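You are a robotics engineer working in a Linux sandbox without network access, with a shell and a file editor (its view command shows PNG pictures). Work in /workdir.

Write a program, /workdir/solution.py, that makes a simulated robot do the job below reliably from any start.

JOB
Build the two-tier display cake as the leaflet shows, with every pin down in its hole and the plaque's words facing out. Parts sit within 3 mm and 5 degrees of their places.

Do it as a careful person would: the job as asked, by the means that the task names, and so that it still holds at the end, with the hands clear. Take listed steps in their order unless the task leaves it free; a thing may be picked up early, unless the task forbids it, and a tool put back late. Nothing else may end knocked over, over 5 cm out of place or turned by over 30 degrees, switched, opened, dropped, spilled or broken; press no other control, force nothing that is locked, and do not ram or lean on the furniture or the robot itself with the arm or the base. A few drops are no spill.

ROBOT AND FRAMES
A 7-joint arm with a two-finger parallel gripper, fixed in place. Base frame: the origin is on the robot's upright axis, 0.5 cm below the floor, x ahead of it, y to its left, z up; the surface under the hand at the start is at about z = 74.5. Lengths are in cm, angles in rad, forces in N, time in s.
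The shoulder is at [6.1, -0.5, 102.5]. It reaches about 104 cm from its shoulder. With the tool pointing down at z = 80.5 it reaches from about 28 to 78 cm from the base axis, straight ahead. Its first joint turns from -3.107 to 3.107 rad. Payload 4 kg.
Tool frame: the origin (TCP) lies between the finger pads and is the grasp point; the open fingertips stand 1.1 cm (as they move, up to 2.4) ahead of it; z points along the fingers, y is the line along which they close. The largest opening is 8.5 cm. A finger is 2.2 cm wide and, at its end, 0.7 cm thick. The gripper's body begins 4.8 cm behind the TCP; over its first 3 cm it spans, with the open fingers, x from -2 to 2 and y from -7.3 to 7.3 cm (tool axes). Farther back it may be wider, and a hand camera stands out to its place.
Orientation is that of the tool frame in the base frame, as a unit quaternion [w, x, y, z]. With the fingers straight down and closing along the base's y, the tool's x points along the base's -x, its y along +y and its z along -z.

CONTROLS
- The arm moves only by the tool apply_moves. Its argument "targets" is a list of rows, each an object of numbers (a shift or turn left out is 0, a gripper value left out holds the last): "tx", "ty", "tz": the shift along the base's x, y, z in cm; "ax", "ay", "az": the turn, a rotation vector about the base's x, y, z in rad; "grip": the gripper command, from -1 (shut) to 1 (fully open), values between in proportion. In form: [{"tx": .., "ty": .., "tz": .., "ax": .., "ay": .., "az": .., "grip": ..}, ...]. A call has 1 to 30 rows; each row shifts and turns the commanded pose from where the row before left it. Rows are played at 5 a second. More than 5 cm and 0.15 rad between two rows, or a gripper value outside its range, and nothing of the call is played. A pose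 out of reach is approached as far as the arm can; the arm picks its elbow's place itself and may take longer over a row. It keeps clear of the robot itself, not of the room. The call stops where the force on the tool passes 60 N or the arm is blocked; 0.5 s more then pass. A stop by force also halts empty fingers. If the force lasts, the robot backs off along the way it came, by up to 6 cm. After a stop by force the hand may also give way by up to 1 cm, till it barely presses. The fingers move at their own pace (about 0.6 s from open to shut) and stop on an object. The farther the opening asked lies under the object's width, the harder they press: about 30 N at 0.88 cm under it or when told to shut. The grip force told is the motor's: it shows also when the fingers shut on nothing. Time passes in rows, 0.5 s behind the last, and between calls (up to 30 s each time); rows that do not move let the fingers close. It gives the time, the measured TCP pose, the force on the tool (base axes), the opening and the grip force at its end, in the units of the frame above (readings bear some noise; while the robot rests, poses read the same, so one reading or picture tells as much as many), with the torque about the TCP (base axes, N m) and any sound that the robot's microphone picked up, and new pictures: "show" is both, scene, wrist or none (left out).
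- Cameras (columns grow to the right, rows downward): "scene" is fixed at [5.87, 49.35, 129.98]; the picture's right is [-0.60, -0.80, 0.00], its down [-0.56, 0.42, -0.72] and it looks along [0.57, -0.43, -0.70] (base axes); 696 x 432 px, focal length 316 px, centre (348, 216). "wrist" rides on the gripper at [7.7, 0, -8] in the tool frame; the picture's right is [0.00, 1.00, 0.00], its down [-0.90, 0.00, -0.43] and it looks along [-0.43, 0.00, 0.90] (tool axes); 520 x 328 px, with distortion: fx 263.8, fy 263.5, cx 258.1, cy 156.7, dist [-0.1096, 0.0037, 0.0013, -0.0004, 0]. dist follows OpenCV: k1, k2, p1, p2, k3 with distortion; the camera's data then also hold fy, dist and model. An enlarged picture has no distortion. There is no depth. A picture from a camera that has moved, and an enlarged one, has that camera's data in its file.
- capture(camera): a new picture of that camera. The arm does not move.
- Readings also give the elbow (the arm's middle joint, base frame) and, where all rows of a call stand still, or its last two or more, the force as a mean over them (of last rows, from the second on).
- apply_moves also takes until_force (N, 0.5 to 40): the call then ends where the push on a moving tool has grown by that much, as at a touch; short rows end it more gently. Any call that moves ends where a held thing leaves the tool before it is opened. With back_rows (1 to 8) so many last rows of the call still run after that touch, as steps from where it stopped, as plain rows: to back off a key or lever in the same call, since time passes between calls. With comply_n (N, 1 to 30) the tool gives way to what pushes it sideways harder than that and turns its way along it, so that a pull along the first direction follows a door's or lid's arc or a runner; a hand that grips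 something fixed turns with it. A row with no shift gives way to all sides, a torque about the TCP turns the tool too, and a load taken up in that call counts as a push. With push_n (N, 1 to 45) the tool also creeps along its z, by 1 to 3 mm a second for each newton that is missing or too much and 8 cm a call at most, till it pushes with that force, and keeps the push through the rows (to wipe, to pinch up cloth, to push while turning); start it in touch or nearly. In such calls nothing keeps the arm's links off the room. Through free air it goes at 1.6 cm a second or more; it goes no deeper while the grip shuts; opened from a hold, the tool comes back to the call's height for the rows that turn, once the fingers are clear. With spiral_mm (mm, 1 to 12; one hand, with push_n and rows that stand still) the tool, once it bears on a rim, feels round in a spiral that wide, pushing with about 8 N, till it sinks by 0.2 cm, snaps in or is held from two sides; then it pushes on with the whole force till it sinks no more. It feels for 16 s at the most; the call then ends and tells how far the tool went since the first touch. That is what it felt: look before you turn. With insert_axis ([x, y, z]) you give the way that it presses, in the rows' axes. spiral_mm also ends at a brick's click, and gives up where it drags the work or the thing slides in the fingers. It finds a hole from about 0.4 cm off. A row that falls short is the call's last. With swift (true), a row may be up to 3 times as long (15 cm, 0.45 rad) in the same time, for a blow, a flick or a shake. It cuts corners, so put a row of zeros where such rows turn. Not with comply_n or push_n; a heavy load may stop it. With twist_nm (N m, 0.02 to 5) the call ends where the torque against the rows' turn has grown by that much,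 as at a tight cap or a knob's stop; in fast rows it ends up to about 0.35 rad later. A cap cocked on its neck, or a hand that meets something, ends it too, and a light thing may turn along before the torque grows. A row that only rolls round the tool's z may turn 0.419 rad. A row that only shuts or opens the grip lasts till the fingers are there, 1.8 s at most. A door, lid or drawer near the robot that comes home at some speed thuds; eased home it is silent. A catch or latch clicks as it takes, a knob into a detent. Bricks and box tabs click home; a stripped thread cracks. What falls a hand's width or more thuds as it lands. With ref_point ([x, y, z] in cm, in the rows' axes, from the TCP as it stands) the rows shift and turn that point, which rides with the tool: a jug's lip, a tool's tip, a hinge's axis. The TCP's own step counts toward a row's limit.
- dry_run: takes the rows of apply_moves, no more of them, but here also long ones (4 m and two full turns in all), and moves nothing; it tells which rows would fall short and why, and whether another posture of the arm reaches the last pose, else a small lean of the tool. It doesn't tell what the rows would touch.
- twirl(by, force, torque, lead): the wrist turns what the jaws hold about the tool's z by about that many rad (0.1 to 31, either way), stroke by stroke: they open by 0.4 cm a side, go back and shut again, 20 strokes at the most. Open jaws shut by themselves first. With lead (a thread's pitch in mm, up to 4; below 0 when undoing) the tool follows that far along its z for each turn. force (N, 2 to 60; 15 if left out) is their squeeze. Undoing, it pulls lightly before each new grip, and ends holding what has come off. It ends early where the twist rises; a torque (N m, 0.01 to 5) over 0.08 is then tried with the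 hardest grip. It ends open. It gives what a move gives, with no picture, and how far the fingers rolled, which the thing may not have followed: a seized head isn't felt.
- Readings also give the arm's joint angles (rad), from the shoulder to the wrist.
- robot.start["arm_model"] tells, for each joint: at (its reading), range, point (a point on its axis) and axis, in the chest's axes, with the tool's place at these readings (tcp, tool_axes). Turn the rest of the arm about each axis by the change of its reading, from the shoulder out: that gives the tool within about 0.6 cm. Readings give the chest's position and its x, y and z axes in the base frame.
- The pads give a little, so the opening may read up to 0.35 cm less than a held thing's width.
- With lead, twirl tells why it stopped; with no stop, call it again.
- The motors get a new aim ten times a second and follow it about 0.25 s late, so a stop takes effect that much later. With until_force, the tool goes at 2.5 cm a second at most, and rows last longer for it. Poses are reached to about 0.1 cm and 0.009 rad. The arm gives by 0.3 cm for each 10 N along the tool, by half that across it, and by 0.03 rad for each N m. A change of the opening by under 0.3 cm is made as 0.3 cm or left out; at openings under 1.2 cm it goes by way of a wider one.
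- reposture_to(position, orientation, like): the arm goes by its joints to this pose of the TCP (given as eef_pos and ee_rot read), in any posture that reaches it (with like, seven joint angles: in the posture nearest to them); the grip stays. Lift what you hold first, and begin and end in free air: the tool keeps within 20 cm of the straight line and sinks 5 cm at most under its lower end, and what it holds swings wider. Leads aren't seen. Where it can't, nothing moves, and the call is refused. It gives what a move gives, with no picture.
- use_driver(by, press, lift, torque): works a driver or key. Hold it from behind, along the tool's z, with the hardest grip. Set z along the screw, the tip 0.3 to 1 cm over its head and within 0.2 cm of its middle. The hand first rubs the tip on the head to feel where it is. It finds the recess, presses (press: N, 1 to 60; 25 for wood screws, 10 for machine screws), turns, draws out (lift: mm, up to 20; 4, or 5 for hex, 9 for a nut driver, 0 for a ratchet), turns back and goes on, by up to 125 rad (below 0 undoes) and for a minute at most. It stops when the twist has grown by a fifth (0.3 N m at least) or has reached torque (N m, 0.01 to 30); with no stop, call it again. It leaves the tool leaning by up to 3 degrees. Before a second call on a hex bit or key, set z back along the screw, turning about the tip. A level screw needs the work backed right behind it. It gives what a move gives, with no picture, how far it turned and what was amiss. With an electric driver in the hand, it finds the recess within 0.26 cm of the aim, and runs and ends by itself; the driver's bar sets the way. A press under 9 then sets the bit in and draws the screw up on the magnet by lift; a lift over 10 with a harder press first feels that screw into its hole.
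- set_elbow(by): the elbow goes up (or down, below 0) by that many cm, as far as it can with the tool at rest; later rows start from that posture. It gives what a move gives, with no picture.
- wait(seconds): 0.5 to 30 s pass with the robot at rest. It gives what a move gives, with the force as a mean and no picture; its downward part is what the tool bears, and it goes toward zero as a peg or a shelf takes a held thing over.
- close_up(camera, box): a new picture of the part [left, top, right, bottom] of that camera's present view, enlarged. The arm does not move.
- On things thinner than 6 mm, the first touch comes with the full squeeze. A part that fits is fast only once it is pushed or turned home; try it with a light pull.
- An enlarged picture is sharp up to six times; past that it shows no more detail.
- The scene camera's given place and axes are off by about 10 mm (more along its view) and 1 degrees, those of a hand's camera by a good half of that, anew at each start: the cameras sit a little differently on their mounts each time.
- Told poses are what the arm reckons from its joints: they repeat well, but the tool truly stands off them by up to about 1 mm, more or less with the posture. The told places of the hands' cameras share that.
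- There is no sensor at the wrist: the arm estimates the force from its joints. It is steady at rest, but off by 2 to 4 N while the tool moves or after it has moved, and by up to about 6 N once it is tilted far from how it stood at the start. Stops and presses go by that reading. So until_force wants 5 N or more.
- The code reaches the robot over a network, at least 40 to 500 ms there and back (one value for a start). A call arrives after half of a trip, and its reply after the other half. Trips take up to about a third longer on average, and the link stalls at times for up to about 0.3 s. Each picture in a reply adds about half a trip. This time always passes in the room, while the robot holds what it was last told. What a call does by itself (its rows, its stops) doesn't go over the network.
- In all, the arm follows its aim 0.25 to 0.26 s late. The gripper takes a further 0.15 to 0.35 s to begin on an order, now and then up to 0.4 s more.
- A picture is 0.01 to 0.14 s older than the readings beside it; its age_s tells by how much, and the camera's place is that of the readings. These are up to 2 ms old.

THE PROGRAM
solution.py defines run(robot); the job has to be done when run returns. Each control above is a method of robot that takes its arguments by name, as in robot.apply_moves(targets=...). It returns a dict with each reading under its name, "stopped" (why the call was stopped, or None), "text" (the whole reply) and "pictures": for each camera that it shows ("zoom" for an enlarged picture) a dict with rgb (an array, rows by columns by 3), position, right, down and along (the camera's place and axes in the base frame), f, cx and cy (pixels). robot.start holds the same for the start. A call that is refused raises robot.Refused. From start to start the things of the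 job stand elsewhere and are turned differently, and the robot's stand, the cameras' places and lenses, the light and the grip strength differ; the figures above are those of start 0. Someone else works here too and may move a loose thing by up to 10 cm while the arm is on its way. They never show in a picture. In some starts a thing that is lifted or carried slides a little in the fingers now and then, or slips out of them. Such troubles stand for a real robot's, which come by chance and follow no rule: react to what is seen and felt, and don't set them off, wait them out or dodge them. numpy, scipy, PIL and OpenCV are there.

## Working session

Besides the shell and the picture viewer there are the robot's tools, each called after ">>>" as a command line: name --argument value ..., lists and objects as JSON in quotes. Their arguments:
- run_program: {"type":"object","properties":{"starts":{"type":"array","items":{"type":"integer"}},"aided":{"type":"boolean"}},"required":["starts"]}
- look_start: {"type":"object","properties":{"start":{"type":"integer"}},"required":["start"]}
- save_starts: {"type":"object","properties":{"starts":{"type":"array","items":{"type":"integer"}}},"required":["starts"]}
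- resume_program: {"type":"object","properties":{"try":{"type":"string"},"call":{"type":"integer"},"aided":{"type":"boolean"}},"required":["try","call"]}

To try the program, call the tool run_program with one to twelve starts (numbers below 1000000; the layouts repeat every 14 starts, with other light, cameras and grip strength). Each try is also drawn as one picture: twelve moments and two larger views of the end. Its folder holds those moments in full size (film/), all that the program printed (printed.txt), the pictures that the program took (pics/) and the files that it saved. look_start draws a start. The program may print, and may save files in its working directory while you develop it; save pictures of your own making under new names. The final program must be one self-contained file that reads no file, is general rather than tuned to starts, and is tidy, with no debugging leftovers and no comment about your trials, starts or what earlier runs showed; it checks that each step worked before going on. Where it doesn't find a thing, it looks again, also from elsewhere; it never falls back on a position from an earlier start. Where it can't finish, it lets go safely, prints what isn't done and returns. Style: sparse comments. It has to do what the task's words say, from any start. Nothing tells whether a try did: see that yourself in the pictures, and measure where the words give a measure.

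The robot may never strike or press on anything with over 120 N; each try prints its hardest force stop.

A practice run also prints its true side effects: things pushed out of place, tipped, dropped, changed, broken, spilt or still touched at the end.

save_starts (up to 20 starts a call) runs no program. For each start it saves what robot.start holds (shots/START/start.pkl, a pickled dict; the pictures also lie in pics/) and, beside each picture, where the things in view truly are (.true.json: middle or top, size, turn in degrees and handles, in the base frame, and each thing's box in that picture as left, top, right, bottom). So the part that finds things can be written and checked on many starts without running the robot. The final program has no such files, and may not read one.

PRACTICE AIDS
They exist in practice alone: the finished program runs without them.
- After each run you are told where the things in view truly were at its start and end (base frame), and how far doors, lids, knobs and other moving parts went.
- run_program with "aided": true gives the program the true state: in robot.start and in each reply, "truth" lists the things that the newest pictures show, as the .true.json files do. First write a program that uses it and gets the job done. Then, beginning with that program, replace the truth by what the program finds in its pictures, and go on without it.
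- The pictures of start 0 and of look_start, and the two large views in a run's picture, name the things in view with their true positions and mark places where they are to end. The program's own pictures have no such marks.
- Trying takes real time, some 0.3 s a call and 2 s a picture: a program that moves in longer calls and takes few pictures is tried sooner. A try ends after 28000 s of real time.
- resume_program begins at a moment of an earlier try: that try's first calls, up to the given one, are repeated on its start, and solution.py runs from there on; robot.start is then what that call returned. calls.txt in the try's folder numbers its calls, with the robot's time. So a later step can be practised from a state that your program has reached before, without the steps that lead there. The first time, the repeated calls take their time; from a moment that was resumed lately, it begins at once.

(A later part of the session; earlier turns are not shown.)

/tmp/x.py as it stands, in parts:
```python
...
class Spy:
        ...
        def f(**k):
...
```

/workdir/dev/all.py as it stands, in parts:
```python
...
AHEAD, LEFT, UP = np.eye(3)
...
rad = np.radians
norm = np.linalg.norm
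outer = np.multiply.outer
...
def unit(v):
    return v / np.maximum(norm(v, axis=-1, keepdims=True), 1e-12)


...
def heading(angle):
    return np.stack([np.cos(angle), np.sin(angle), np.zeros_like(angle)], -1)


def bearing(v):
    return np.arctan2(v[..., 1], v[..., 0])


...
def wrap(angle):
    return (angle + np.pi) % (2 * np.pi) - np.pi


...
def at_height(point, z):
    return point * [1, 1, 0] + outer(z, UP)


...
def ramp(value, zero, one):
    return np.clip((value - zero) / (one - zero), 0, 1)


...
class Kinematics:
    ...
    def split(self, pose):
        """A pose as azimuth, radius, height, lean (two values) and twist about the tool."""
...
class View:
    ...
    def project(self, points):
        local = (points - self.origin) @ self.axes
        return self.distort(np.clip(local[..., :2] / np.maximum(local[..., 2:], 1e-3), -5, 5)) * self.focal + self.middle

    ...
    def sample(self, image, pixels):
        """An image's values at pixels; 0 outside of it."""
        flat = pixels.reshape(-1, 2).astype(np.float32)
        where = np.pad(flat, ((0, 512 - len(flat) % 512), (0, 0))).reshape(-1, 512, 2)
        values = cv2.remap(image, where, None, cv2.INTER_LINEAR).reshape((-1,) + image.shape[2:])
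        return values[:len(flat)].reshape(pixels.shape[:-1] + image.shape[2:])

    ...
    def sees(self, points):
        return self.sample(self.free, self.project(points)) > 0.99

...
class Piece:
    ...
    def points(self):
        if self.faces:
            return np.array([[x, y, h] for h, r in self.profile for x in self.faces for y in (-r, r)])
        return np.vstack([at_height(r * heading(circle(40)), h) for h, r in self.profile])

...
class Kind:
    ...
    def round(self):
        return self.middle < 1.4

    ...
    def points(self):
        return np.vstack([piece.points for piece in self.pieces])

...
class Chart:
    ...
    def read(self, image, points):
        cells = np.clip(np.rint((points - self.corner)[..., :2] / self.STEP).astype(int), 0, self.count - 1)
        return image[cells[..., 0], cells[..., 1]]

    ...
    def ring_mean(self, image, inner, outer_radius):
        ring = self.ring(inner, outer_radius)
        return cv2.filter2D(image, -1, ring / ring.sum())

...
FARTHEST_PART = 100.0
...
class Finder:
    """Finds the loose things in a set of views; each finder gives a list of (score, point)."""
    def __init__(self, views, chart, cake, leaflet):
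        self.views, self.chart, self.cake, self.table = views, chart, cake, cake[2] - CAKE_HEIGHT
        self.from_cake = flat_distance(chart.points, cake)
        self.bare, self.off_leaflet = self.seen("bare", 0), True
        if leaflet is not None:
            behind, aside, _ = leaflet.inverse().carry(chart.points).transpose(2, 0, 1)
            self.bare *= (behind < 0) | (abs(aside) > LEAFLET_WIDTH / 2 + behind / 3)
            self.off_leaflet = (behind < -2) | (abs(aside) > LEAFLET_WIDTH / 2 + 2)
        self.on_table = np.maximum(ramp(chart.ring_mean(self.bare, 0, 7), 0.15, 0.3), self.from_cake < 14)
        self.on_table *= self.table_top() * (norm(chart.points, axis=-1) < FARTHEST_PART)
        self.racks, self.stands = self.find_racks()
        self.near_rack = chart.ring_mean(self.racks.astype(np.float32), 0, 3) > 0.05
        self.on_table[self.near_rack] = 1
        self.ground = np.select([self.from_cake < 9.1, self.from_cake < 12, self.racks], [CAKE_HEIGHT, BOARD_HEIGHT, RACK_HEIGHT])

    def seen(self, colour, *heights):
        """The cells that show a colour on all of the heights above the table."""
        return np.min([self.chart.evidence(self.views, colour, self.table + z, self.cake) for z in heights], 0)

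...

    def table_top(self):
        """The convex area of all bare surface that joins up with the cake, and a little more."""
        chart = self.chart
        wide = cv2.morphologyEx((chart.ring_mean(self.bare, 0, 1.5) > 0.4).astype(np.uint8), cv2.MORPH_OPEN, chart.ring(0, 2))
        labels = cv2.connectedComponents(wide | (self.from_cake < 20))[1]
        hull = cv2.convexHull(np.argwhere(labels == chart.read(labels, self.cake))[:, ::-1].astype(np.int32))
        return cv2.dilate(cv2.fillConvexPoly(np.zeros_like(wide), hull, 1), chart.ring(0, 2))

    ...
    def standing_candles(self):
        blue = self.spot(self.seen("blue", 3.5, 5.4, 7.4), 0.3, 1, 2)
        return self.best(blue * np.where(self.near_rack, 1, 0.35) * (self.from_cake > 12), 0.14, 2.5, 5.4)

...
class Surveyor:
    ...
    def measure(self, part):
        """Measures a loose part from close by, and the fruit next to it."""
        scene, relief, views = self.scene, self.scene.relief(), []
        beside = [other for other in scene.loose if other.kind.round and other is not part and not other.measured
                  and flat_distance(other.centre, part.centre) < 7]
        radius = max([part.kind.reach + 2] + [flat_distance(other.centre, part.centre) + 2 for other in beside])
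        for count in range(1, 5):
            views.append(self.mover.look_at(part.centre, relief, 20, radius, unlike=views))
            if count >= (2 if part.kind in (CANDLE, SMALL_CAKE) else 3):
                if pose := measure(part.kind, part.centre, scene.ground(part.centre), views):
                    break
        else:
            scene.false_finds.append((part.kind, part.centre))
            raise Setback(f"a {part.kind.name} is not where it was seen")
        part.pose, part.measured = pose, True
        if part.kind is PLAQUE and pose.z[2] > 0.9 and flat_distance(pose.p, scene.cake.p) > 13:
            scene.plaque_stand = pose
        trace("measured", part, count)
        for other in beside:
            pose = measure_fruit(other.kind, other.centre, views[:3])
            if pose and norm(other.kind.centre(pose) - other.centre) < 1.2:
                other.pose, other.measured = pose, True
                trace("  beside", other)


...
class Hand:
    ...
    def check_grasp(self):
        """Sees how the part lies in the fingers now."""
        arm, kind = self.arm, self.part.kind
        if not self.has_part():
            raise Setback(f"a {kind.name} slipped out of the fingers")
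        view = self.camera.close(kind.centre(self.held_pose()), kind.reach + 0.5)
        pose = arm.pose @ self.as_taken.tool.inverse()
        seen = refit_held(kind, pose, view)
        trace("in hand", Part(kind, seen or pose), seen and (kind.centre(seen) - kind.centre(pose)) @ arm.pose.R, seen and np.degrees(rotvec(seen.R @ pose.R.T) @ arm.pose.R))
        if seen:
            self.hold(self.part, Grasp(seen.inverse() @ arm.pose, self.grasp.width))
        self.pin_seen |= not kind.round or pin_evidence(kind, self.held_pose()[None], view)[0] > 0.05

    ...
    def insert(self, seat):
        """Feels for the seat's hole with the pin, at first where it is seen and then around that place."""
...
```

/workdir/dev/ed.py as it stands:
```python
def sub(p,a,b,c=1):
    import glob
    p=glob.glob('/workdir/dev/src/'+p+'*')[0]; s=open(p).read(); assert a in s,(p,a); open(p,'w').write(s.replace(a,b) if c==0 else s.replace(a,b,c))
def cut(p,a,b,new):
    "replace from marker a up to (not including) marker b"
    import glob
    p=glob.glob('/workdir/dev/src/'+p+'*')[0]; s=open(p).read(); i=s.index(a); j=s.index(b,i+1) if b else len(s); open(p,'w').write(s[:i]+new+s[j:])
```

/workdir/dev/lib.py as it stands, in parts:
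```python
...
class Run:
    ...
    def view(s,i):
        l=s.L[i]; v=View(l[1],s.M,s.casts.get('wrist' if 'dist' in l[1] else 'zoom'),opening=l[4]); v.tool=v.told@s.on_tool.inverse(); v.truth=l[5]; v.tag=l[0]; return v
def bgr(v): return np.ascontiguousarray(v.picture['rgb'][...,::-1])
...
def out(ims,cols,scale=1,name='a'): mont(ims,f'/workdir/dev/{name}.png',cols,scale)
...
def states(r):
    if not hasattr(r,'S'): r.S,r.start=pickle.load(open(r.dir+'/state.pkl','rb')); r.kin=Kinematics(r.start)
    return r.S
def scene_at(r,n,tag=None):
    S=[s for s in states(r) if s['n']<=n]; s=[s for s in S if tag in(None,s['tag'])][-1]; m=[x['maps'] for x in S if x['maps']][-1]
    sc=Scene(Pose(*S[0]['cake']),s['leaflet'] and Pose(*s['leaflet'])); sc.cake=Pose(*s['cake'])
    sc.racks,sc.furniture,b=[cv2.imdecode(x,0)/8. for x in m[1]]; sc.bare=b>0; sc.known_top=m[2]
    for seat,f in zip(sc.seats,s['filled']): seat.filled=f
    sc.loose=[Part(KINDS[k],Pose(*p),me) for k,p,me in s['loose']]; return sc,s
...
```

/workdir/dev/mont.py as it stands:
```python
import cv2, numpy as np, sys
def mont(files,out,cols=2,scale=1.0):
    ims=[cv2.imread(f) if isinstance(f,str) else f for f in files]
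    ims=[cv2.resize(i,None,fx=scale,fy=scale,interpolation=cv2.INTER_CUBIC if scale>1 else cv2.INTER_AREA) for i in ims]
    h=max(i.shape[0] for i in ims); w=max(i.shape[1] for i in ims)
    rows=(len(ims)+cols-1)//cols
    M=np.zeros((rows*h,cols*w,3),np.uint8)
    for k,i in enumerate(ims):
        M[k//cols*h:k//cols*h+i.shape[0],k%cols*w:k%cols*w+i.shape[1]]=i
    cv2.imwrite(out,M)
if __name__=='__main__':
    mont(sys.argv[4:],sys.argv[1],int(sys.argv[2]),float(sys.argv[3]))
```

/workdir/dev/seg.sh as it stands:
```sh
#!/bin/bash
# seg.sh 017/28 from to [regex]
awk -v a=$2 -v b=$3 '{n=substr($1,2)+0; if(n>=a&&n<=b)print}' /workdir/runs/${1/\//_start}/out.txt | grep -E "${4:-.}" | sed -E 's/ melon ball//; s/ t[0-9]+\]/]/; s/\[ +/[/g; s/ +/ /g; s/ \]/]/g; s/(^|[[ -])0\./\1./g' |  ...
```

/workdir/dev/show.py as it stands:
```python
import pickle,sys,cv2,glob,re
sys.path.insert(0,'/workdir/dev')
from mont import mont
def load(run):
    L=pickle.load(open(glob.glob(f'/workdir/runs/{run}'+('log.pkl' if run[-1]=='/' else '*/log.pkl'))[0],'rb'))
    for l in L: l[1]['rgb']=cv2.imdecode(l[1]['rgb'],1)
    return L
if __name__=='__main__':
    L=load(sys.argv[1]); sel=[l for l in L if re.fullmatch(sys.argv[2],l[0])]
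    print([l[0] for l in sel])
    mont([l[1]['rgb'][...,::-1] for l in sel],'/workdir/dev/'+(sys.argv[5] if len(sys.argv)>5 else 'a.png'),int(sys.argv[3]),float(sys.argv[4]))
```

```bash
cd /workdir && cat dev/src/30_*.py dev/src/50_*.py
```

```text
# ---------------------------------------------------------------- pictures

# Hue in degrees (from, to), saturation (from, to) and brightness against the table's (from, to).
COLOURS = {
    "red": (-28, 16, 0.62, 2, 0.1, 9),
    "green": (60, 135, 0.24, 2, 0.15, 9),
    "orange": (15, 42, 0.45, 2, 0.25, 9),
    "gold": (34, 60, 0.42, 2, 0.6, 9),
    "blue": (190, 255, 0.3, 2, 0.1, 9),
    "pink": (-50, 28, 0.1, 0.42, 0.85, 9),
    "wood": (2, 42, 0.3, 2, 0.1, 1.05),
    "bright orange": (15, 42, 0.5, 2, 0.95, 9),
    "white": (-200, 200, -1, 0.38, 0.25, 9),
    "pale": (-200, 200, -1, 0.42, 0.15, 9),
    "any": (-200, 200, -1, 2, 0.1, 9),
    "plain": (-200, 200, -1, 0.17, 0.25, 9),
    "bare": (-200, 200, -1, 0.14, 0.72, 9),
}


def finger_tip(opening):
    return 2.4 - 1.3 * (max(opening - 0.9, 0) / 7.6) ** 2.4


def hand_boxes(opening):
    """The hand as boxes (x, y and z ranges) in the tool frame: fingers, linkage, body."""
    half, tip = opening / 2, finger_tip(opening)
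    fingers = [(-1.1, 1.1, half, half + 0.7, tip - 0.6, tip), (-1.1, 1.1, half, half + 1.35, tip - 4.2, tip - 0.6)]
    linkage = [(-1.4, 1.4, half, half + 3.1, tip - 6.0, tip - 4.1), (-1.8, 1.8, 0, half / 2 + 5.2, -9.0, -4.4)]
    body = [(-3.8, 3.8, -3.8, 3.8, -35, -10), (-5.3, -3, -1.7, 1.7, -12, -8.3),
            (5.5, 9.4, -2.1, 2.1, -11.5, -8.4), (3, 7.6, -4.5, 4.5, -16.6, -13.4)]
    mirror = np.array([1, 1, -1, -1, 1, 1])
    return np.r_[fingers, fingers * mirror], np.r_[linkage, linkage * mirror], np.array(body)


def box_points(box, spacing=99.0):
    """Points on the faces of a box."""
    ranges = np.reshape(box, (3, 2))
    points = np.stack(every(*[np.linspace(a, b, int(abs(b - a) / spacing) + 2) for a, b in ranges]), -1)
    return points[(points[..., None] == ranges).any((1, 2))]


class Mount:
    """How a camera truly sits against its told place, in its own axes."""

    def __init__(self):
        self.set(np.zeros(6))

    def set(self, values):
        self.shift, self.turn = values[:3], rot(values[3:])


def grey_of(picture):
    """The colour in which a picture shows the grey table."""
    pixels = picture["rgb"][::3, ::3].reshape(-1, 3).astype(float)
    high, low = pixels.max(1), pixels.min(1)
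    plain = (low > 0.72 * high) & (high > 0.75 * np.median(high)) & (high < 245)
    return np.median(pixels[plain] if plain.sum() > 100 else pixels, 0) + 1


class View:
    """A picture with its camera model; colours are scaled so that the table is about 1."""

    def __init__(self, picture, mount, cast=None, opening=FULL_OPENING, load=NOTHING):
        self.picture, self.mount, self.tool, self.opening, self.load = picture, mount, None, opening, load
        self.told = Pose(picture["position"], np.array([picture["right"], picture["down"], picture["along"]]).T)
        self.focal = np.array([picture["f"], picture.get("fy") or picture["f"]])
        self.middle = np.array([picture["cx"], picture["cy"]]) - 0.5
        self.dist = np.array(picture["dist"], float) if "dist" in picture else np.zeros(5)
        self.size = np.array(picture["rgb"].shape[1::-1])
        grey = grey_of(picture)
        grey = grey if cast is None else cast * grey.mean() / cast.mean()
        self.rgb = cv2.GaussianBlur((picture["rgb"] / grey).astype(np.float32), (0, 0), 0.7)
        self.layers = {"light": self.rgb.mean(2)}

    @property
    def origin(self):
        return self.told.p + self.told.R @ self.mount.shift

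    @property
    def axes(self):
        return self.told.R @ self.mount.turn

    def distort(self, xy):
        if not self.dist.any():
            return xy
        k1, k2, p1, p2, k3 = self.dist
        x, y = xy[..., 0], xy[..., 1]
        r2 = np.minimum(x * x + y * y, 2.6)
        scale = 1 + r2 * (k1 + r2 * (k2 + r2 * k3))
        return np.stack([x * scale + 2 * p1 * x * y + p2 * (r2 + 2 * x * x),
                         y * scale + 2 * p2 * x * y + p1 * (r2 + 2 * y * y)], -1)

    def project(self, points):
        local = (points - self.origin) @ self.axes
        return self.distort(np.clip(local[..., :2] / np.maximum(local[..., 2:], 1e-3), -5, 5)) * self.focal + self.middle

    def ray(self, pixels):
        xy = seen = (pixels - self.middle) / self.focal
        for _ in range(15):
            xy = xy + seen - self.distort(xy)
        return unit(np.concatenate([xy, np.ones_like(xy[..., :1])], -1) @ self.axes.T)

    def on_level(self, pixels, z):
        ray = self.ray(pixels)
        return self.origin + ray * ((z - self.origin[2]) / np.minimum(ray[..., 2], -1e-3))[..., None]

    def scale(self, point):
        """Pixels to the cm at a point."""
        return self.focal[0] / max((point - self.origin) @ self.axes[:, 2], 4.0)

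    def sample(self, image, pixels):
        """An image's values at pixels; 0 outside of it."""
        flat = pixels.reshape(-1, 2).astype(np.float32)
        where = np.pad(flat, ((0, 512 - len(flat) % 512), (0, 0))).reshape(-1, 512, 2)
        values = cv2.remap(image, where, None, cv2.INTER_LINEAR).reshape((-1,) + image.shape[2:])
        return values[:len(flat)].reshape(pixels.shape[:-1] + image.shape[2:])

    def layer(self, colour):
        """How well each pixel matches a named colour, from 0 to 1."""
        if colour not in self.layers:
            hue, saturation, value = cv2.split(cv2.cvtColor(self.rgb, cv2.COLOR_RGB2HSV))
            h0, h1, s0, s1, v0, v1 = COLOURS[colour]
            off = abs((hue - (h0 + h1) / 2 + 180) % 360 - 180) - (h1 - h0) / 2
            match = (ramp(off, 2, -2) * ramp(np.minimum(saturation - s0, s1 - saturation), -0.04, 0.04)
                     * ramp(np.minimum(value - v0, v1 - value), -0.05, 0.05))
            self.layers[colour] = match.astype(np.float32)
        return self.layers[colour]

    def contrast(self, pixels, others):
        a, b = self.sample(self.rgb, pixels), self.sample(self.rgb, others)
        return np.tanh(7 * norm(a - b, axis=-1) / (norm(a + b, axis=-1) + 0.3))

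    def blot(self, image, points):
        cv2.fillConvexPoly(image, cv2.convexHull(self.project(points).round().astype(np.int32)), 0)

    @cached_property
    def free(self):
        """1 where the hand does not hide the scene."""
        image = np.ones(self.rgb.shape[:2], np.float32)
        if self.tool is not None:
            fingers, linkage, _ = hand_boxes(self.opening - 0.2)
            for box in np.r_[fingers, linkage[::2]] + [-0.15, 0.15, 0, 0, 0, 0.15]:
                self.blot(image, self.tool.carry(box_points(box)))
            self.blot(image, self.tool.carry(box_points([2, 2, -3, 3, -7.8, -5.4])))
            for _, x, _, y, _, z in linkage[::2]:
                outer_link = np.array([[x, abs(y), z - 0.3], [x, abs(y) / 2 + 4, -6], [x, 6.5, -7.8], [x, 1, -7.8]])
                self.blot(image, self.tool.carry(outer_link * [1, np.sign(y), 1]))
        if len(self.load):
            self.blot(image, self.tool.carry(self.load))
        return image

    def sees(self, points):
        return self.sample(self.free, self.project(points)) > 0.99

    def holes(self, near, dimmest=0.62):
        """Pixels of the small dark holes in bright surfaces at about the distance of a point."""
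        scale = self.scale(near)
        green = self.rgb[..., 1]
        width = min(int(3.2 * scale), 200) | 1
        ground = cv2.medianBlur(np.clip(green * 100, 1, 255).astype(np.uint8), width) / 100
        shade = green / ground
        weight = ramp(shade, 0.92, 0.78)
        count, labels, stats, _ = cv2.connectedComponentsWithStats((weight > 0.1).astype(np.uint8))
        found = []
        for label in range(1, count):
            x, y, w, h, area = stats[label]
            box = np.s_[y:y + h, x:x + w]
            whole = min(x, y, self.size[0] - x - w, self.size[1] - y - h) > 1 and self.free[box].all()
            if whole and 0.08 < area / scale ** 2 < 3 and area > 0.55 * w * h and shade[box].min() < 0.6 \
                    and ground[box].mean() > dimmest:
                moments = cv2.moments(weight[box] * (labels[box] == label))
                found.append([x + moments["m10"] / moments["m00"], y + moments["m01"] / moments["m00"]])
        return np.reshape(found, (-1, 2))


class Camera:
    """The camera on the hand."""

    def __init__(self, robot, arm):
        self.robot, self.arm, self.mount, self.casts = robot, arm, Mount(), {}
        self.first = View(robot.start["pictures"]["wrist"], self.mount)
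        self.on_tool = arm.pose.inverse() @ self.first.told

    def view(self, reply, name, load=NOTHING):
        view = View(reply["pictures"][name], self.mount, self.casts.get(name), self.arm.opening, load)
        tool = view.told @ self.on_tool.inverse()
        view.tool = self.arm.pose = Pose(tool.p, rot(rotvec(tool.R)))
        return view

    def wide(self):
        return self.view(self.robot.capture(camera="wrist"), "wrist", self.arm.load)

    def close(self, point, radius):
        """An enlarged picture of what lies within a radius of a point."""
        like = self.first
        point = (like.told @ (self.arm.pose @ self.on_tool).inverse() @ Pose(point)).p
        half = like.size * np.clip(radius * like.scale(point) / like.size[1], 0.08, 0.45)
        middle = np.clip(like.project(point), half + 1, like.size - half - 1)
        return self.view(self.robot.close_up(camera="wrist", box=np.r_[middle - half, middle + half].tolist()), "zoom")

    def learn_colours(self, views, point):
        self.casts = {"wrist": np.median([grey_of(view.picture) for view in views], 0),
                      "zoom": grey_of(self.close(point, 99).picture)}


# ---------------------------------------------------------------- maps

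class Chart:
    """A square grid seen from above."""
    STEP = 0.25

    def __init__(self, middle, half):
        self.count = int(2 * half / self.STEP) + 1
        self.corner = at_height(middle - half, 0)
        self.points = self.point(np.indices((self.count, self.count)).transpose(1, 2, 0))

    def point(self, cells):
        return self.corner + self.STEP * (cells @ np.eye(2, 3))

    def read(self, image, points):
        cells = np.clip(np.rint((points - self.corner)[..., :2] / self.STEP).astype(int), 0, self.count - 1)
        return image[cells[..., 0], cells[..., 1]]

    def window(self, middle, radius):
        low, high = (np.maximum((middle - self.corner + r) / self.STEP, 0).astype(int) for r in (-radius, radius))
        return np.s_[low[0]:high[0] + 2, low[1]:high[1] + 2]

    def evidence(self, views, colour, z, cake=None):
        """A colour layer on the level z, as a mean over the views that see each cell."""
        points = at_height(self.points, z)
        total, seen = np.zeros((2, self.count, self.count), np.float32)
        for view in views:
            pixels = view.project(points)
            weight = view.sample(view.free, pixels)
            if cake is not None:
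                share = np.maximum(cake[2] - points[..., 2:], 0) / (view.origin[2] - points[..., 2:])
                weight *= (share[..., 0] == 0) | (flat_distance(points + share * (view.origin - points), cake) > 9.4)
            total += weight * view.sample(view.layer(colour), pixels)
            seen += weight
        return np.where(seen > 0.5, total / np.maximum(seen, 0.5), np.float32(colour == "light"))

    def ring(self, inner, outer_radius):
        reach = int(outer_radius / self.STEP)
        radius = self.STEP * np.hypot(*np.mgrid[-reach:reach + 1, -reach:reach + 1])
        return ((radius >= inner) & (radius <= outer_radius)).astype(np.uint8)

    def ring_mean(self, image, inner, outer_radius):
        ring = self.ring(inner, outer_radius)
        return cv2.filter2D(image, -1, ring / ring.sum())

    def peaks(self, score, least, apart, most):
        """The best places of a score, as (score, point)."""
        score, found = score.copy(), []
        while score.max() > least and len(found) < most:
            found.append((score.max(), self.points.reshape(-1, 3)[score.argmax()]))
            window = self.window(found[-1][1], apart)
            score[window] *= flat_distance(self.points[window], found[-1][1]) > apart
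        return found


@lru_cache(maxsize=None)
def hand_points(opening, coarse):
    spacings = (1.5, 3.0, 3.8) if coarse else (0.6, 1.5, 2.0)
    fingers, linkage, body = (np.vstack([box_points(box, spacing) for box in boxes])
                              for boxes, spacing in zip(hand_boxes(opening), spacings))
    wrist = (abs(body[:, :2]).max(1) == 3.8)
    body[wrist, :2] = 3.9 * unit(body[wrist, :2])
    return fingers, np.r_[linkage, body]


class Relief:
    """The height of everything in the way, widened by three margins; spare scales the two small ones."""

    def __init__(self, chart, heights, spare=1.0):
        self.chart, self.spare = chart, spare
        self.tight, self.near, self.far = (cv2.dilate(heights.astype(np.float32), chart.ring(0, margin))
                                           for margin in (0.25 * spare, 0.8 * spare, 2.5))

    def gap(self, heights, points):
        return (points[..., 2] - self.chart.read(heights, points)).min(-1)

    def crowding(self, tool, width, room):
        """0 where a closing hand has ample room, more where it is close to things, infinite where it hits them."""
        fingers, rest = hand_points(round(width + room, 1), False)
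        shut = hand_points(round(width, 1), False)[0]
        fingers, rest = tool.carry(np.r_[fingers, shut[shut[:, 2] == shut[:, 2].max()]]), tool.carry(rest)
        hits = (self.gap(self.tight, fingers) < 0.3 * self.spare - 0.2) | (self.gap(self.near, rest) < 0.6 * self.spare)
        close = ramp(self.gap(self.near, fingers), 0.25, -0.3) + ramp(self.gap(self.far, rest), 2.0, -1.0)
        return np.where(hits, np.inf, close)

    def roomy(self, tool, opening, load=NOTHING, margin=2.0):
        points = np.vstack(hand_points(round(opening, 1), True) + (load,))
        return self.gap(self.far if margin > 1 else self.near, tool.carry(points)) > margin

    def in_sight(self, point, eyes):
        line_of_sight = point + unit(eyes - point)[..., None, :] * np.arange(3.5, 20)[:, None]
        return self.gap(self.near, line_of_sight) > 0.5
```

```bash
cd /workdir && cat > dev/t_sv.py <<'EOF'
from lib import *
def survey(spec):
    name,n=spec.split(':'); r=Run(name.replace('/','_start')); n=int(n); S=states(r); s=[s for s in S if s['n']<=n and s['tag'] in('stock','scene')][-1]
    idx=[]; i=s['pic']
    while 'sweep' not in r.L[i][0]: i-=1
    while 'sweep' in r.L[i][0]: idx.append(i); i-=1
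    views=[r.view(i) for i in idx[::-1]]; sc,_=scene_at(r,s['n'])
    return r,sc,views,Finder(views,sc.chart,sc.cake.p,sc.leaflet)
def ortho(views,chart,z):
    P=at_height(chart.points,z); tot=0; w=0
    for v in views:
        px=v.project(P); f=v.sample(v.free,px)*(unit(v.origin-P)[...,2]**6); tot=tot+f[...,None]*v.sample(v.rgb,px); w=w+f
    return np.ascontiguousarray(np.clip(tot/np.maximum(w,1e-6)[...,None]*150,0,255).astype(np.uint8)[...,::-1])
if __name__=='__main__':
    ims=[]
    for spec in sys.argv[1:]:
        r,sc,views,F=survey(spec); im=ortho(views,sc.chart,sc.table+1)
        for m,c in((F.on_table>.5,(0,255,0)),(F.racks,(255,0,255))):
            cv2.drawContours(im,cv2.findContours(m.astype(np.uint8),cv2.RETR_LIST,cv2.CHAIN_APPROX_NONE)[0],-1,c,1)
        print(spec,len(views),[(round(float(s),2),p.round(1)[:2].tolist()) for s,p in F.standing_candles()])
        ims.append(im[::-1,::-1])
    out(ims,min(len(ims),2))
EOF
python3 dev/t_sv.py 023/37:654 023/45:658 023/48:680 023/44:833
```

```text
023/37:654 18 [(0.77, [44.3, -23.6]), (0.75, [44.1, -14.4]), (0.72, [44.3, -18.9]), (0.44, [40.3, -28.1]), (0.27, [-0.7, 27.9])]
023/45:658 18 [(0.91, [64.3, -22.8]), (0.31, [57.3, -17.5]), (0.29, [59.3, -15.0]), (0.26, [-1.5, 27.2]), (0.22, [2.3, 27.2]), (0.2, [5.5, 27.2]), (0.18, [-1.7, 24.7]), (0.15, [7.8, 28.5])]
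023/48:680 18 [(0.78, [49.7, 17.3]), (0.74, [47.0, 21.1]), (0.67, [52.5, 13.8]), (0.28, [-12.3, 21.1]), (0.24, [-12.5, 23.6]), (0.21, [-12.8, 26.1]), (0.16, [-10.0, 26.6]), (0.15, [-13.3, 28.6])]
023/44:833 18 [(0.25, [51.7, 22.3]), (0.24, [-16.8, 13.3]), (0.17, [-3.5, 27.1]), (0.16, [59.7, 11.1]), (0.16, [7.5, 32.8]), (0.15, [-6.0, 31.8]), (0.14, [-19.0, 16.6]), (0.14, [47.5, 8.1])]
```

View /workdir/dev/a.png

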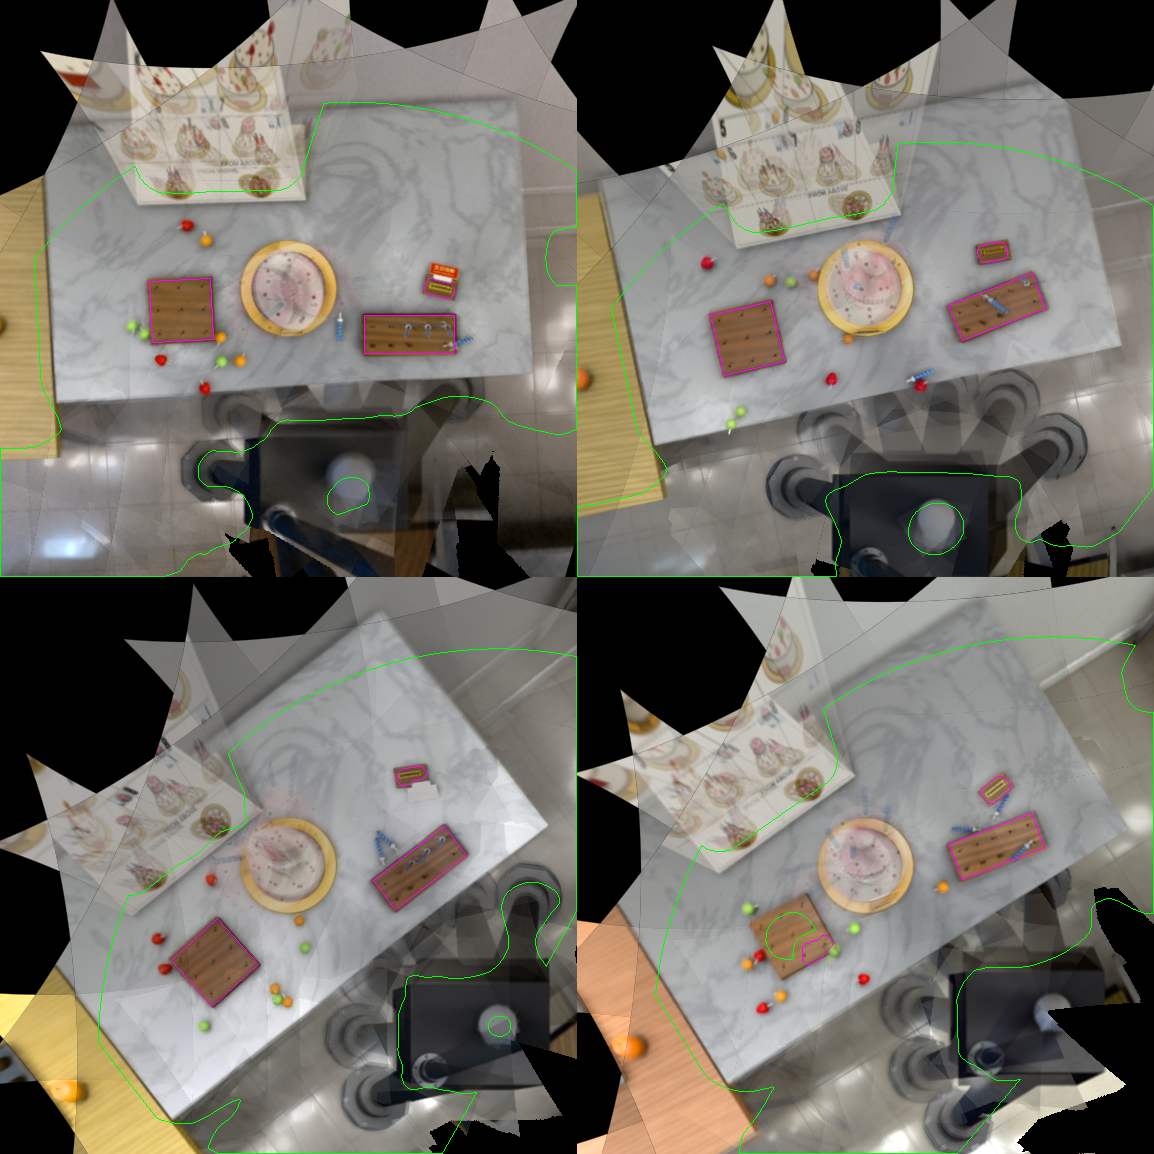

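```bash
cd /workdir && cat > dev/t_edge.py <<'EOF'
from t_sv import *
def front(F):
    chart=F.chart; light=F.seen('light',0)
    out_=heading(bearing(-F.cake)+rad(np.arange(-70,70,0.4)))[:,None,None]
    lines=F.cake+out_*np.arange(12,45,chart.STEP)[:,None,None]+np.cross(UP,out_)*np.arange(-45,46,1.5)[:,None]
    step=chart.read(light,lines-.5*out_)-chart.read(light,lines+.5*out_)
    sc=np.minimum(abs(step),.1).mean(2)*10
    i,j=np.unravel_index(sc.argmax(),sc.shape); s2=sc.copy(); s2[max(i-25,0):i+25,max(j-16,0):j+16]=0
    return out_[i,0,0],12+j*chart.STEP,sc.max(),s2.max()
for d in sorted(glob.glob('/workdir/runs/02[123]_*')):
    n=os.path.basename(d).replace('_start','/')
    r,sc,views,F=survey(n+':120'); o,dist,a,b=front(F)
    print(n,len(views),'ang vs leaflet %.1f'%np.degrees(wrap(bearing(-o)-bearing(sc.leaflet.x))),'cake %.1f leaflet %.1f robot %.1f'%(dist,dist-(sc.leaflet.p-sc.cake.p)@o,-dist-sc.cake.p@o),'%.2f %.2f'%(a,b),'nearest part %.1f'%min(dist-(p.centre-sc.cake.p)@o for p in sc.loose))
EOF
python3 dev/t_edge.py
```

```text
021/29 12 ang vs leaflet -5.7 cake 24.8 leaflet 46.2 robot 33.2 1.00 0.74 nearest part 0.7
021/31 12 ang vs leaflet 1.4 cake 27.2 leaflet 43.4 robot 38.4 0.99 0.71 nearest part 1.2
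021/34 12 ang vs leaflet -1.3 cake 31.5 leaflet 45.6 robot 36.6 0.96 0.71 nearest part 4.4
021/35 12 ang vs leaflet -1.6 cake 28.0 leaflet 43.6 robot 44.5 0.94 0.72 nearest part 2.8
021/36 12 ang vs leaflet -2.0 cake 27.2 leaflet 46.1 robot 33.6 1.00 0.69 nearest part 4.0
021/37 12 ang vs leaflet 1.5 cake 25.0 leaflet 47.2 robot 29.1 0.96 0.72 nearest part -1.6
021/38 12 ang vs leaflet 3.6 cake 28.5 leaflet 45.2 robot 35.5 1.00 0.75 nearest part 3.0
021/39 12 ang vs leaflet -3.6 cake 23.5 leaflet 44.8 robot 31.7 1.00 0.73 nearest part 6.1
021/40 12 ang vs leaflet -3.0 cake 25.0 leaflet 47.5 robot 34.5 0.99 0.76 nearest part 2.4
021/41 12 ang vs leaflet 8.4 cake 24.2 leaflet 45.1 robot 31.8 1.00 0.74 nearest part 2.6
022/29 12 ang vs leaflet -5.7 cake 24.8 leaflet 46.2 robot 33.2 1.00 0.72 nearest part 0.7
022/35 12 ang vs leaflet -2.0 cake 28.0 leaflet 43.6 robot 44.5 0.90 0.71 nearest part 2.6
022/37 12 ang vs leaflet 1.5 cake 24.8 leaflet 47.0 robot 29.3 0.94 0.72 nearest part -1.9
022/39 12 ang vs leaflet -4.6 cake 23.5 leaflet 44.7 robot 31.7 1.00 0.73 nearest part 6.1
022/40 12 ang vs leaflet -3.0 cake 25.0 leaflet 47.5 robot 34.5 0.99 0.75 nearest part 2.4
022/41 12 ang vs leaflet 7.5 cake 24.0 leaflet 44.7 robot 31.8 1.00 0.76 nearest part 2.3
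022/42 12 ang vs leaflet 0.6 cake 26.0 leaflet 46.6 robot 29.4 0.84 0.71 nearest part 4.1
022/44 36 ang vs leaflet -3.4 cake 27.2 leaflet 46.2 robot 33.8 0.96 0.68 nearest part 3.3
023/37 18 ang vs leaflet 1.9 cake 24.8 leaflet 46.9 robot 29.4 1.00 0.75 nearest part 1.0
023/44 18 ang vs leaflet -3.4 cake 27.5 leaflet 46.4 robot 33.4 1.00 0.70 nearest part 3.5
023/45 18 ang vs leaflet 0.9 cake 27.0 leaflet 43.1 robot 38.6 0.98 0.72 nearest part 1.0
023/46 18 ang vs leaflet -3.2 cake 28.0 leaflet 46.4 robot 34.6 1.00 0.70 nearest part 0.6
023/47 18 ang vs leaflet -1.3 cake 27.0 leaflet 43.9 robot 32.2 1.00 0.72 nearest part 2.3
023/48 18 ang vs leaflet -1.8 cake 31.8 leaflet 45.8 robot 36.3 1.00 0.75 nearest part 4.6
```

```bash
cd /workdir && cat > /tmp/t.py <<'EOF'
import sys; sys.path.insert(0,'/workdir/dev')
from t_sv import *
r,sc,views,F=survey('023/44:833')
r0,sc0,v0,F0=survey('023/44:120')
for nm,VV in(('late',views),('first',v0)):
  n,lab=cv2.connectedComponents(F0.racks.astype(np.uint8))
  for l in range(1,n):
    P=at_height(sc.chart.points[cv2.erode((lab==l).astype(np.uint8),np.ones((7,7)))>0],sc.table+2.3); 
    if len(P)<500: continue
    o=[]
    for v in VV:
        ok=v.sees(P)
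        if ok.mean()>.3: o.append(np.median(v.sample(cv2.cvtColor(v.rgb,cv2.COLOR_RGB2HSV),v.project(P[ok])),0))
    print(nm,P.mean(0),len(P)); print(np.array(o).T)
EOF
python3 /tmp/t.py
```

```text
late [26.42 65.63 75.65] 2126
[[29.69 27.91 27.61 27.78 27.32 27.52 29.77]
 [ 0.63  0.51  0.49  0.53  0.47  0.46  0.63]
 [ 1.24  1.12  0.99  0.95  0.96  0.96  1.19]]
late [47.73 13.9  75.65] 2460
[[27.32 28.12 27.68 29.34 28.59 27.27]
 [ 0.44  0.5   0.45  0.58  0.57  0.42]
 [ 1.03  0.83  1.01  1.1   0.77  1.02]]
first [26.42 65.63 75.65] 2126
[[27.98 27.97 27.43 28.34 29.68 28.12 27.06 28.  ]
 [ 0.54  0.55  0.47  0.54  0.63  0.52  0.42  0.55]
 [ 0.98  0.96  1.02  1.2   1.27  0.93  0.94  0.94]]
first [47.73 13.9  75.65] 2460
[[27.98 27.74 27.69 27.62 27.5  28.6 ]
 [ 0.46  0.46  0.46  0.45  0.45  0.54]
 [ 0.98  0.81  0.96  0.98  0.95  0.73]]
```

```bash
cd /workdir/dev && python3 - <<'EOF'
from ed import *
sub('30_','"wood": (2, 42, 0.3, 2, 0.1, 1.05)','"wood": (2, 42, 0.3, 2, 0.1, 1.25)')
sub('72_','self.bare, self.off_leaflet = self.seen("bare", 0), True','''behind_edge = self.behind_front_edge()
        self.bare, self.off_leaflet = self.seen("bare", 0) * (behind_edge > 0), True''')
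sub('72_','''np.maximum(ramp(chart.ring_mean(self.bare, 0, 7), 0.15, 0.3), self.from_cake < 14)
        self.on_table *= self.table_top() * (norm(chart.points, axis=-1) < FARTHEST_PART)''','''np.maximum(ramp(chart.ring_mean(self.bare, 0, 7), 0.1, 0.2), self.from_cake < 14)
        self.on_table *= self.table_top() * (behind_edge > -1.5) * (norm(chart.points, axis=-1) < FARTHEST_PART)''')
sub('72_','''    def table_top(self):''','''    def behind_front_edge(self):
        """How far each cell lies behind the longest straight edge between the cake and the robot."""
        chart, light = self.chart, self.seen("light", 0)
        ways, distances = heading(bearing(self.cake) + rad(np.arange(-70, 70, 0.3))), np.arange(12, 45, chart.STEP)
        scores = []
        for way in ways:
            edges = self.cake - outer(distances, way)[:, None] + outer(np.arange(-45, 46, 1.5), np.cross(UP, way))
            scores.append(np.tanh(8 * abs(chart.read(light, edges + way / 2) - chart.read(light, edges - way / 2))).mean(1))
        i, j = np.unravel_index(np.argmax(scores), np.shape(scores))
        return (chart.points - self.cake) @ ways[i] + (distances[j] if scores[i][j] > 0.7 else 45)

    def table_top(self):''')
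EOF
cd ..; cat > dev/t_rk.py <<'EOF'
from t_sv import *
for d in sorted(glob.glob('/workdir/runs/'+sys.argv[1])):
  n=os.path.basename(d).replace('_start','/')
  for at in sys.argv[2:]:
    r,sc,views,F=survey(n+':'+at); be=F.behind_front_edge()
    k,lab,st,_=cv2.connectedComponentsWithStats(F.racks.astype(np.uint8))
    print(n,at,'edge %.1f'%sc.chart.read(be,sc.leaflet.p),sorted((st[1:,4]/16).round().astype(int).tolist()),len(F.stands),'on_table min %.2f'%min(sc.chart.read(F.on_table,p.centre) for p in sc.loose))
EOF
python3 dev/t_rk.py '02[12]*' 120 | paste - - ; python3 dev/t_rk.py '023*' 120 900 | paste - -
```

```text
021/29 120 edge 46.1 [30, 218, 244] 1 on_table min 1.00	021/31 120 edge 43.1 [34, 218, 245] 1 on_table min 1.00
021/34 120 edge 46.0 [35, 219, 251] 1 on_table min 1.00	021/35 120 edge 43.7 [35, 217, 248] 1 on_table min 1.00
021/36 120 edge 46.3 [36, 219, 248] 1 on_table min 1.00	021/37 120 edge 47.1 [35, 224, 241] 1 on_table min 0.00
021/38 120 edge 45.2 [36, 219, 248] 1 on_table min 1.00	021/39 120 edge 45.1 [33, 218, 244] 1 on_table min 1.00
021/40 120 edge 47.5 [31, 200, 246] 1 on_table min 1.00	021/41 120 edge 45.0 [40, 221, 251] 1 on_table min 1.00
022/29 120 edge 46.4 [33, 217, 242] 1 on_table min 1.00	022/35 120 edge 43.5 [32, 214, 242] 1 on_table min 1.00
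022/37 120 edge 46.9 [35, 224, 249] 1 on_table min 0.00	022/39 120 edge 45.1 [33, 220, 245] 1 on_table min 1.00
022/40 120 edge 47.4 [30, 213, 243] 1 on_table min 1.00	022/41 120 edge 45.0 [37, 220, 255] 1 on_table min 1.00
022/42 120 edge 46.9 [36, 223, 252] 1 on_table min 1.00	022/44 120 edge 46.4 [36, 215, 249] 1 on_table min 1.00
023/37 120 edge 47.1 [36, 222, 249] 1 on_table min 1.00	023/37 900 edge 47.0 [36, 221, 251] 1 on_table min 0.00
023/44 120 edge 46.8 [31, 216, 245] 1 on_table min 1.00	023/44 900 edge 46.8 [35, 219, 245] 1 on_table min 0.00
023/45 120 edge 43.4 [34, 216, 244] 1 on_table min 1.00	023/45 900 edge 43.2 [35, 219, 246] 1 on_table min 0.00
023/46 120 edge 46.6 [20, 219, 244] 1 on_table min 1.00	023/46 900 edge 46.5 [22, 219, 241] 1 on_table min 1.00
023/47 120 edge 44.1 [30, 218, 244] 1 on_table min 1.00	023/47 900 edge 44.1 [33, 221, 244] 1 on_table min 1.00
023/48 120 edge 46.1 [32, 206, 243] 1 on_table min 1.00	023/48 900 edge 46.1 [27, 210, 238] 1 on_table min 0.00
```

```bash
cd /workdir && for s in 37 44 45 46 47 48; do echo == $s; dev/seg.sh 023/$s 0 2000 'SETBACK|DROPPED|measured (plaque|candle.*tilt [0-9][0-9])' | cut -c1-110 | sed 's/SETBACK//; s/is not where it was seen/NW/; s/slipped out of the fingers/slip/' | grep -v DROPPED | tr '\n' ' '; echo; done; cat dev/t_st.py
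```

```text
== 37
[61 p30] measured plaque [53.59 -22.1 78.59] tilt .1 3 [72 p31]  a plaque slip [126 p57]  a plaque NW [183 p83]  a plaque NW [236 p108] measured plaque [14.36 29.44 74.66] tilt 90.0 3 [236 p108]  a plaque cannot be gripped where it lies [293 p134]  a plaque NW [356 p160]  a pillar slip [527 p222]  a candle slip [577 p246] measured candle [44.18 -9.79 80.11] tilt .3 <true [-.68 12.89 -3.86] tilt 93> 2 [609 p254]  a candle slip [659 p278] measured candle [44.21 -14.43 80.18] tilt .2 <true [-4.31 -12.57 -2.43] tilt 119> 2 [680 p285] measured candle [44.26 -19.02 80.16] tilt .3 <true [-4.36 -7.99 -2.41] tilt 119> 2 [691 p286]  a candle slip [742 p310] measured candle [44.28 -23.59 80.09] tilt .4 <true [-4.39 -3.41 -2.34] tilt 119> 2 [765 p317] measured candle [42.73 3.12 75.48] tilt 93.8 <true [-.17 .02 -.24] tilt 93> 2 [773 p318]  the fingers missed a candle [827 p344]  a candle NW [876 p367]  the arm stopped on its way (None) [931 p393]  a candle NW [987 p419]  a candle NW 
== 44
[62 p30] measured plaque [61.86 14.19 77.23] tilt .1 3 [73 p31]  a plaque slip [130 p56] measured plaque [62.8 14.72 77.23] tilt .1 3 [166 p65]  a pillar slip [340 p130]  a candle slip [415 p161] measured candle [49.77 14.91 78.83] tilt .2 <true [-2.77 -7.02 -1.68] tilt 93> 2 [426 p162]  a candle slip [503 p193] measured candle [51.34 10.55 78.81] tilt .3 <true [-4.34 -2.65 -1.66] tilt 93> 2 [514 p194]  a candle slip [568 p220]  a candle NW [624 p244] measured candle [53.08 6.31 78.75] tilt .1 <true [-6.09 1.59 -1.6] tilt 93> 2 [667 p257]  a candle NW [724 p283]  a candle NW [784 p309]  a candle NW [838 p332]  the arm stopped on its way (None) [839 p332]  the arm stopped on its way (None) 
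== 45
[59 p30] measured plaque [72.49 -14.3 77.13] tilt .0 3 [70 p31]  a plaque slip [122 p56] measured plaque [73.44 -13.82 77.17] tilt .0 3 [157 p65]  a pillar slip [338 p131]  a candle slip [421 p163]  a candle slip [493 p194] measured candle [62.46 -18.6 78.68] tilt .1 <true [-21.17 22.6 -3.93] tilt 93> 2 [504 p195]  a candle slip [558 p221]  a candle NW [613 p247]  a candle NW [668 p273]  a candle NW [723 p299]  a candle NW 
== 46
[61 p30] measured plaque [63.68 11.72 78.42] tilt .1 3 [72 p31]  a plaque slip [131 p57]  a plaque NW [185 p83]  a plaque NW [241 p109]  a plaque NW [301 p135]  a plaque NW [363 p161]  a pillar slip [557 p230]  a candle slip [611 p256]  a candle NW [668 p282]  a candle NW [745 p313] measured candle [47.02 20.95 80.05] tilt .1 <true [.48 -10.75 -1.8] tilt 93> 2 [756 p314]  a candle slip [805 p338] measured candle [49.47 17.04 80.07] tilt .2 <true [-1.98 -6.84 -1.82] tilt 93> 2 [826 p345] measured candle [51.86 13.19 79.94] tilt .5 <true [-4.36 -3. -1.69] tilt 93> 2 [837 p346]  a candle slip [893 p370] measured candle [54.28 9.32 79.95] tilt .3 <true [-6.78 .88 -1.7] tilt 93> 2 [915 p377] measured candle [43.57 21.23 77.47] tilt 93.2 <true [3.02 -11.28 -.22] tilt 93> 2 [932 p381] measured candle [64.08 33.52 75.13] tilt 93.8 <true [-16.57 -24.27 2.11] tilt 93> 2 [959 p390]  a candle NW [1014 p416]  a candle NW [1071 p442]  a candle NW [1130 p468]  a candle NW [1183 p494]  a candle NW 
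== 47
[61 p30] measured plaque [58.33 22.8 78.85] tilt .1 3 [72 p31]  a plaque slip [130 p56] measured plaque [59.32 23.44 78.76] tilt .1 3 [166 p65]  a pillar slip [344 p127]  a candle slip [397 p151] measured candle [47.38 18.38 80.37] tilt .1 <true [6.32 8.42 -3.92] tilt 93> 2 [430 p159]  a candle slip [486 p183] measured candle [50.04 14.64 80.39] tilt .2 <true [7.76 -4.44 -2.54] tilt 119> 2 [508 p190] measured candle [52.57 10.82 80.37] tilt .2 <true [5.23 -.63 -2.52] tilt 119> 2 [519 p191]  a candle slip [568 p215] measured candle [55.18 6.96 80.28] tilt .3 <true [2.61 3.24 -2.43] tilt 119> 2 [595 p224]  a candle NW [657 p250]  a candle NW [713 p276]  a candle NW [772 p302]  a candle NW [832 p328]  a candle NW 
== 48
[62 p30] measured plaque [68.14 21.8 77.42] tilt .0 3 [73 p31]  a plaque slip [132 p57]  a plaque NW [187 p83]  a plaque NW [244 p109]  a plaque NW [302 p135]  a plaque NW [364 p161]  a pillar slip [549 p227]  a candle slip [622 p258] measured candle [44.09 24.67 78.95] tilt .3 <true [7.81 3.03 -3.9] tilt 93> 2 [633 p259]  a candle slip [681 p281]  the arm stopped on its way (None) [738 p305] measured candle [46.91 21. 78.92] tilt .2 <true [4.99 6.7 -3.87] tilt 93> 2 [759 p312] measured candle [49.71 17.39 78.94] tilt .3 <true [2.19 10.31 -3.89] tilt 93> 2 [770 p313]  a candle slip [824 p339]  a candle NW [878 p362]  the arm stopped on its way (None) [935 p388]  a candle NW [983 p410]  the arm stopped on its way (None) 
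from lib import *
# t_st.py cols crop run:call[,call] ...  overlays of the part in the state at a call on its pictures
ims=[]
for a in sys.argv[3:]:
    n,cs=a.split(':'); r=Run(n.replace('/','_start')); S=states(r)
    for c in cs.split(','):
        s=[x for x in S if x['n']<=int(c) and x['part']][-1]; k=KINDS[s['part'][0][0]]; p=Pose(*s['part'][0][1])
        for i in range(s['pic']-(s['tag']=='measured'),s['pic']+1): ims.append(overlay(k,p,r.view(i),crop=int(sys.argv[2]) or None))
out(ims,int(sys.argv[1]),1)
```

```bash
cd /workdir && cat > /tmp/t.py <<'EOF'
import sys; sys.path.insert(0,'/workdir/dev')
from lib import *
ims=[]
for s,ii in((37,(54,55,316,318)),(46,(54,55,253,254)),(48,(54,55,336,337)),(45,(218,219)),(47,(221,222))):
    r=Run(f'023_start{s}'); ims+=[bgr(r.view(i)) for i in ii]
out(ims,4,.6)
EOF
python3 /tmp/t.py; dev/seg.sh 023/37 763 774; dev/seg.sh 023/46 914 960
```

```text
[765 p317] measured candle [42.73 3.12 75.48] tilt 93.8 <true [-.17 .02 -.24] tilt 93> 2
[765 p317] plan cost 8.04 lean 11 gamma 105 skew 0 gc 1.61 room 1.3 HOP [58.82 -3.27 75.36] tilt 93.0
[769 p318] last look [.1 .04 -.02]
[771 p318] gripped .0 .7 [-.05 .03 -.38]
[773 p318] SETBACK the fingers missed a candle
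[915 p377] measured candle [43.57 21.23 77.47] tilt 93.2 <true [3.02 -11.28 -.22] tilt 93> 2
[915 p377] plan cost 7.02 lean 3 gamma 90 skew 0 gc .75 room 1.3 HOP [64.11 36.71 75.26] tilt 93.0
[919 p378] last look [.04 .03 -.]
[921 p378] gripped .81 .7 [.02 .06 .07]
[923 p379] in hand candle [43.69 21.23 81.51] tilt 93.0 <true [2.89 -11.26 -4.26] tilt 93> [.1 .03 .] [-. .02 .66]
[926 p379] felt [-.05 .02 -.03] True F[-.3 1.8 2.2]
[932 p381] measured candle [64.08 33.52 75.13] tilt 93.8 <true [-16.57 -24.27 2.11] tilt 93> 2
[932 p381] plan cost 2.47 lean 49 gamma 45 skew 0 gc 1.61 room 1.3 seat [3.2 -1.85 9.83]
[936 p382] last look [.02 -.04 .02]
[938 p382] gripped .81 .7 [-.01 .05 .03]
[940 p383] in hand candle [64.08 33.56 79.16] tilt 93.8 <true [-20.68 14.5 15.17] tilt 1> [-.01 .02 -.01] [-.16 . .16]
[943 p384] track 4 6 [-.07 .03 .03] [.04 .04 .05 .05]
[944 p385] in hand candle [41.6 45.53 102.25] tilt .2 <true [1.8 3.47 -6.9] tilt 1> [-.03 .02 -.03] [-.49 . .48]
[946 p385] felt [.03 .06 .02] True F[.7 1.8 3.4]
[947 p385] press [-. .03 -.01] F[-.1 2. 10.2]
[950 p386] seated True candle [41.5 45.66 95.31] tilt .0 <true [1.9 3.34 .04] tilt 1> [-.03 .02 .08]
[959 p390] SETBACK a candle is not where it was seen
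```

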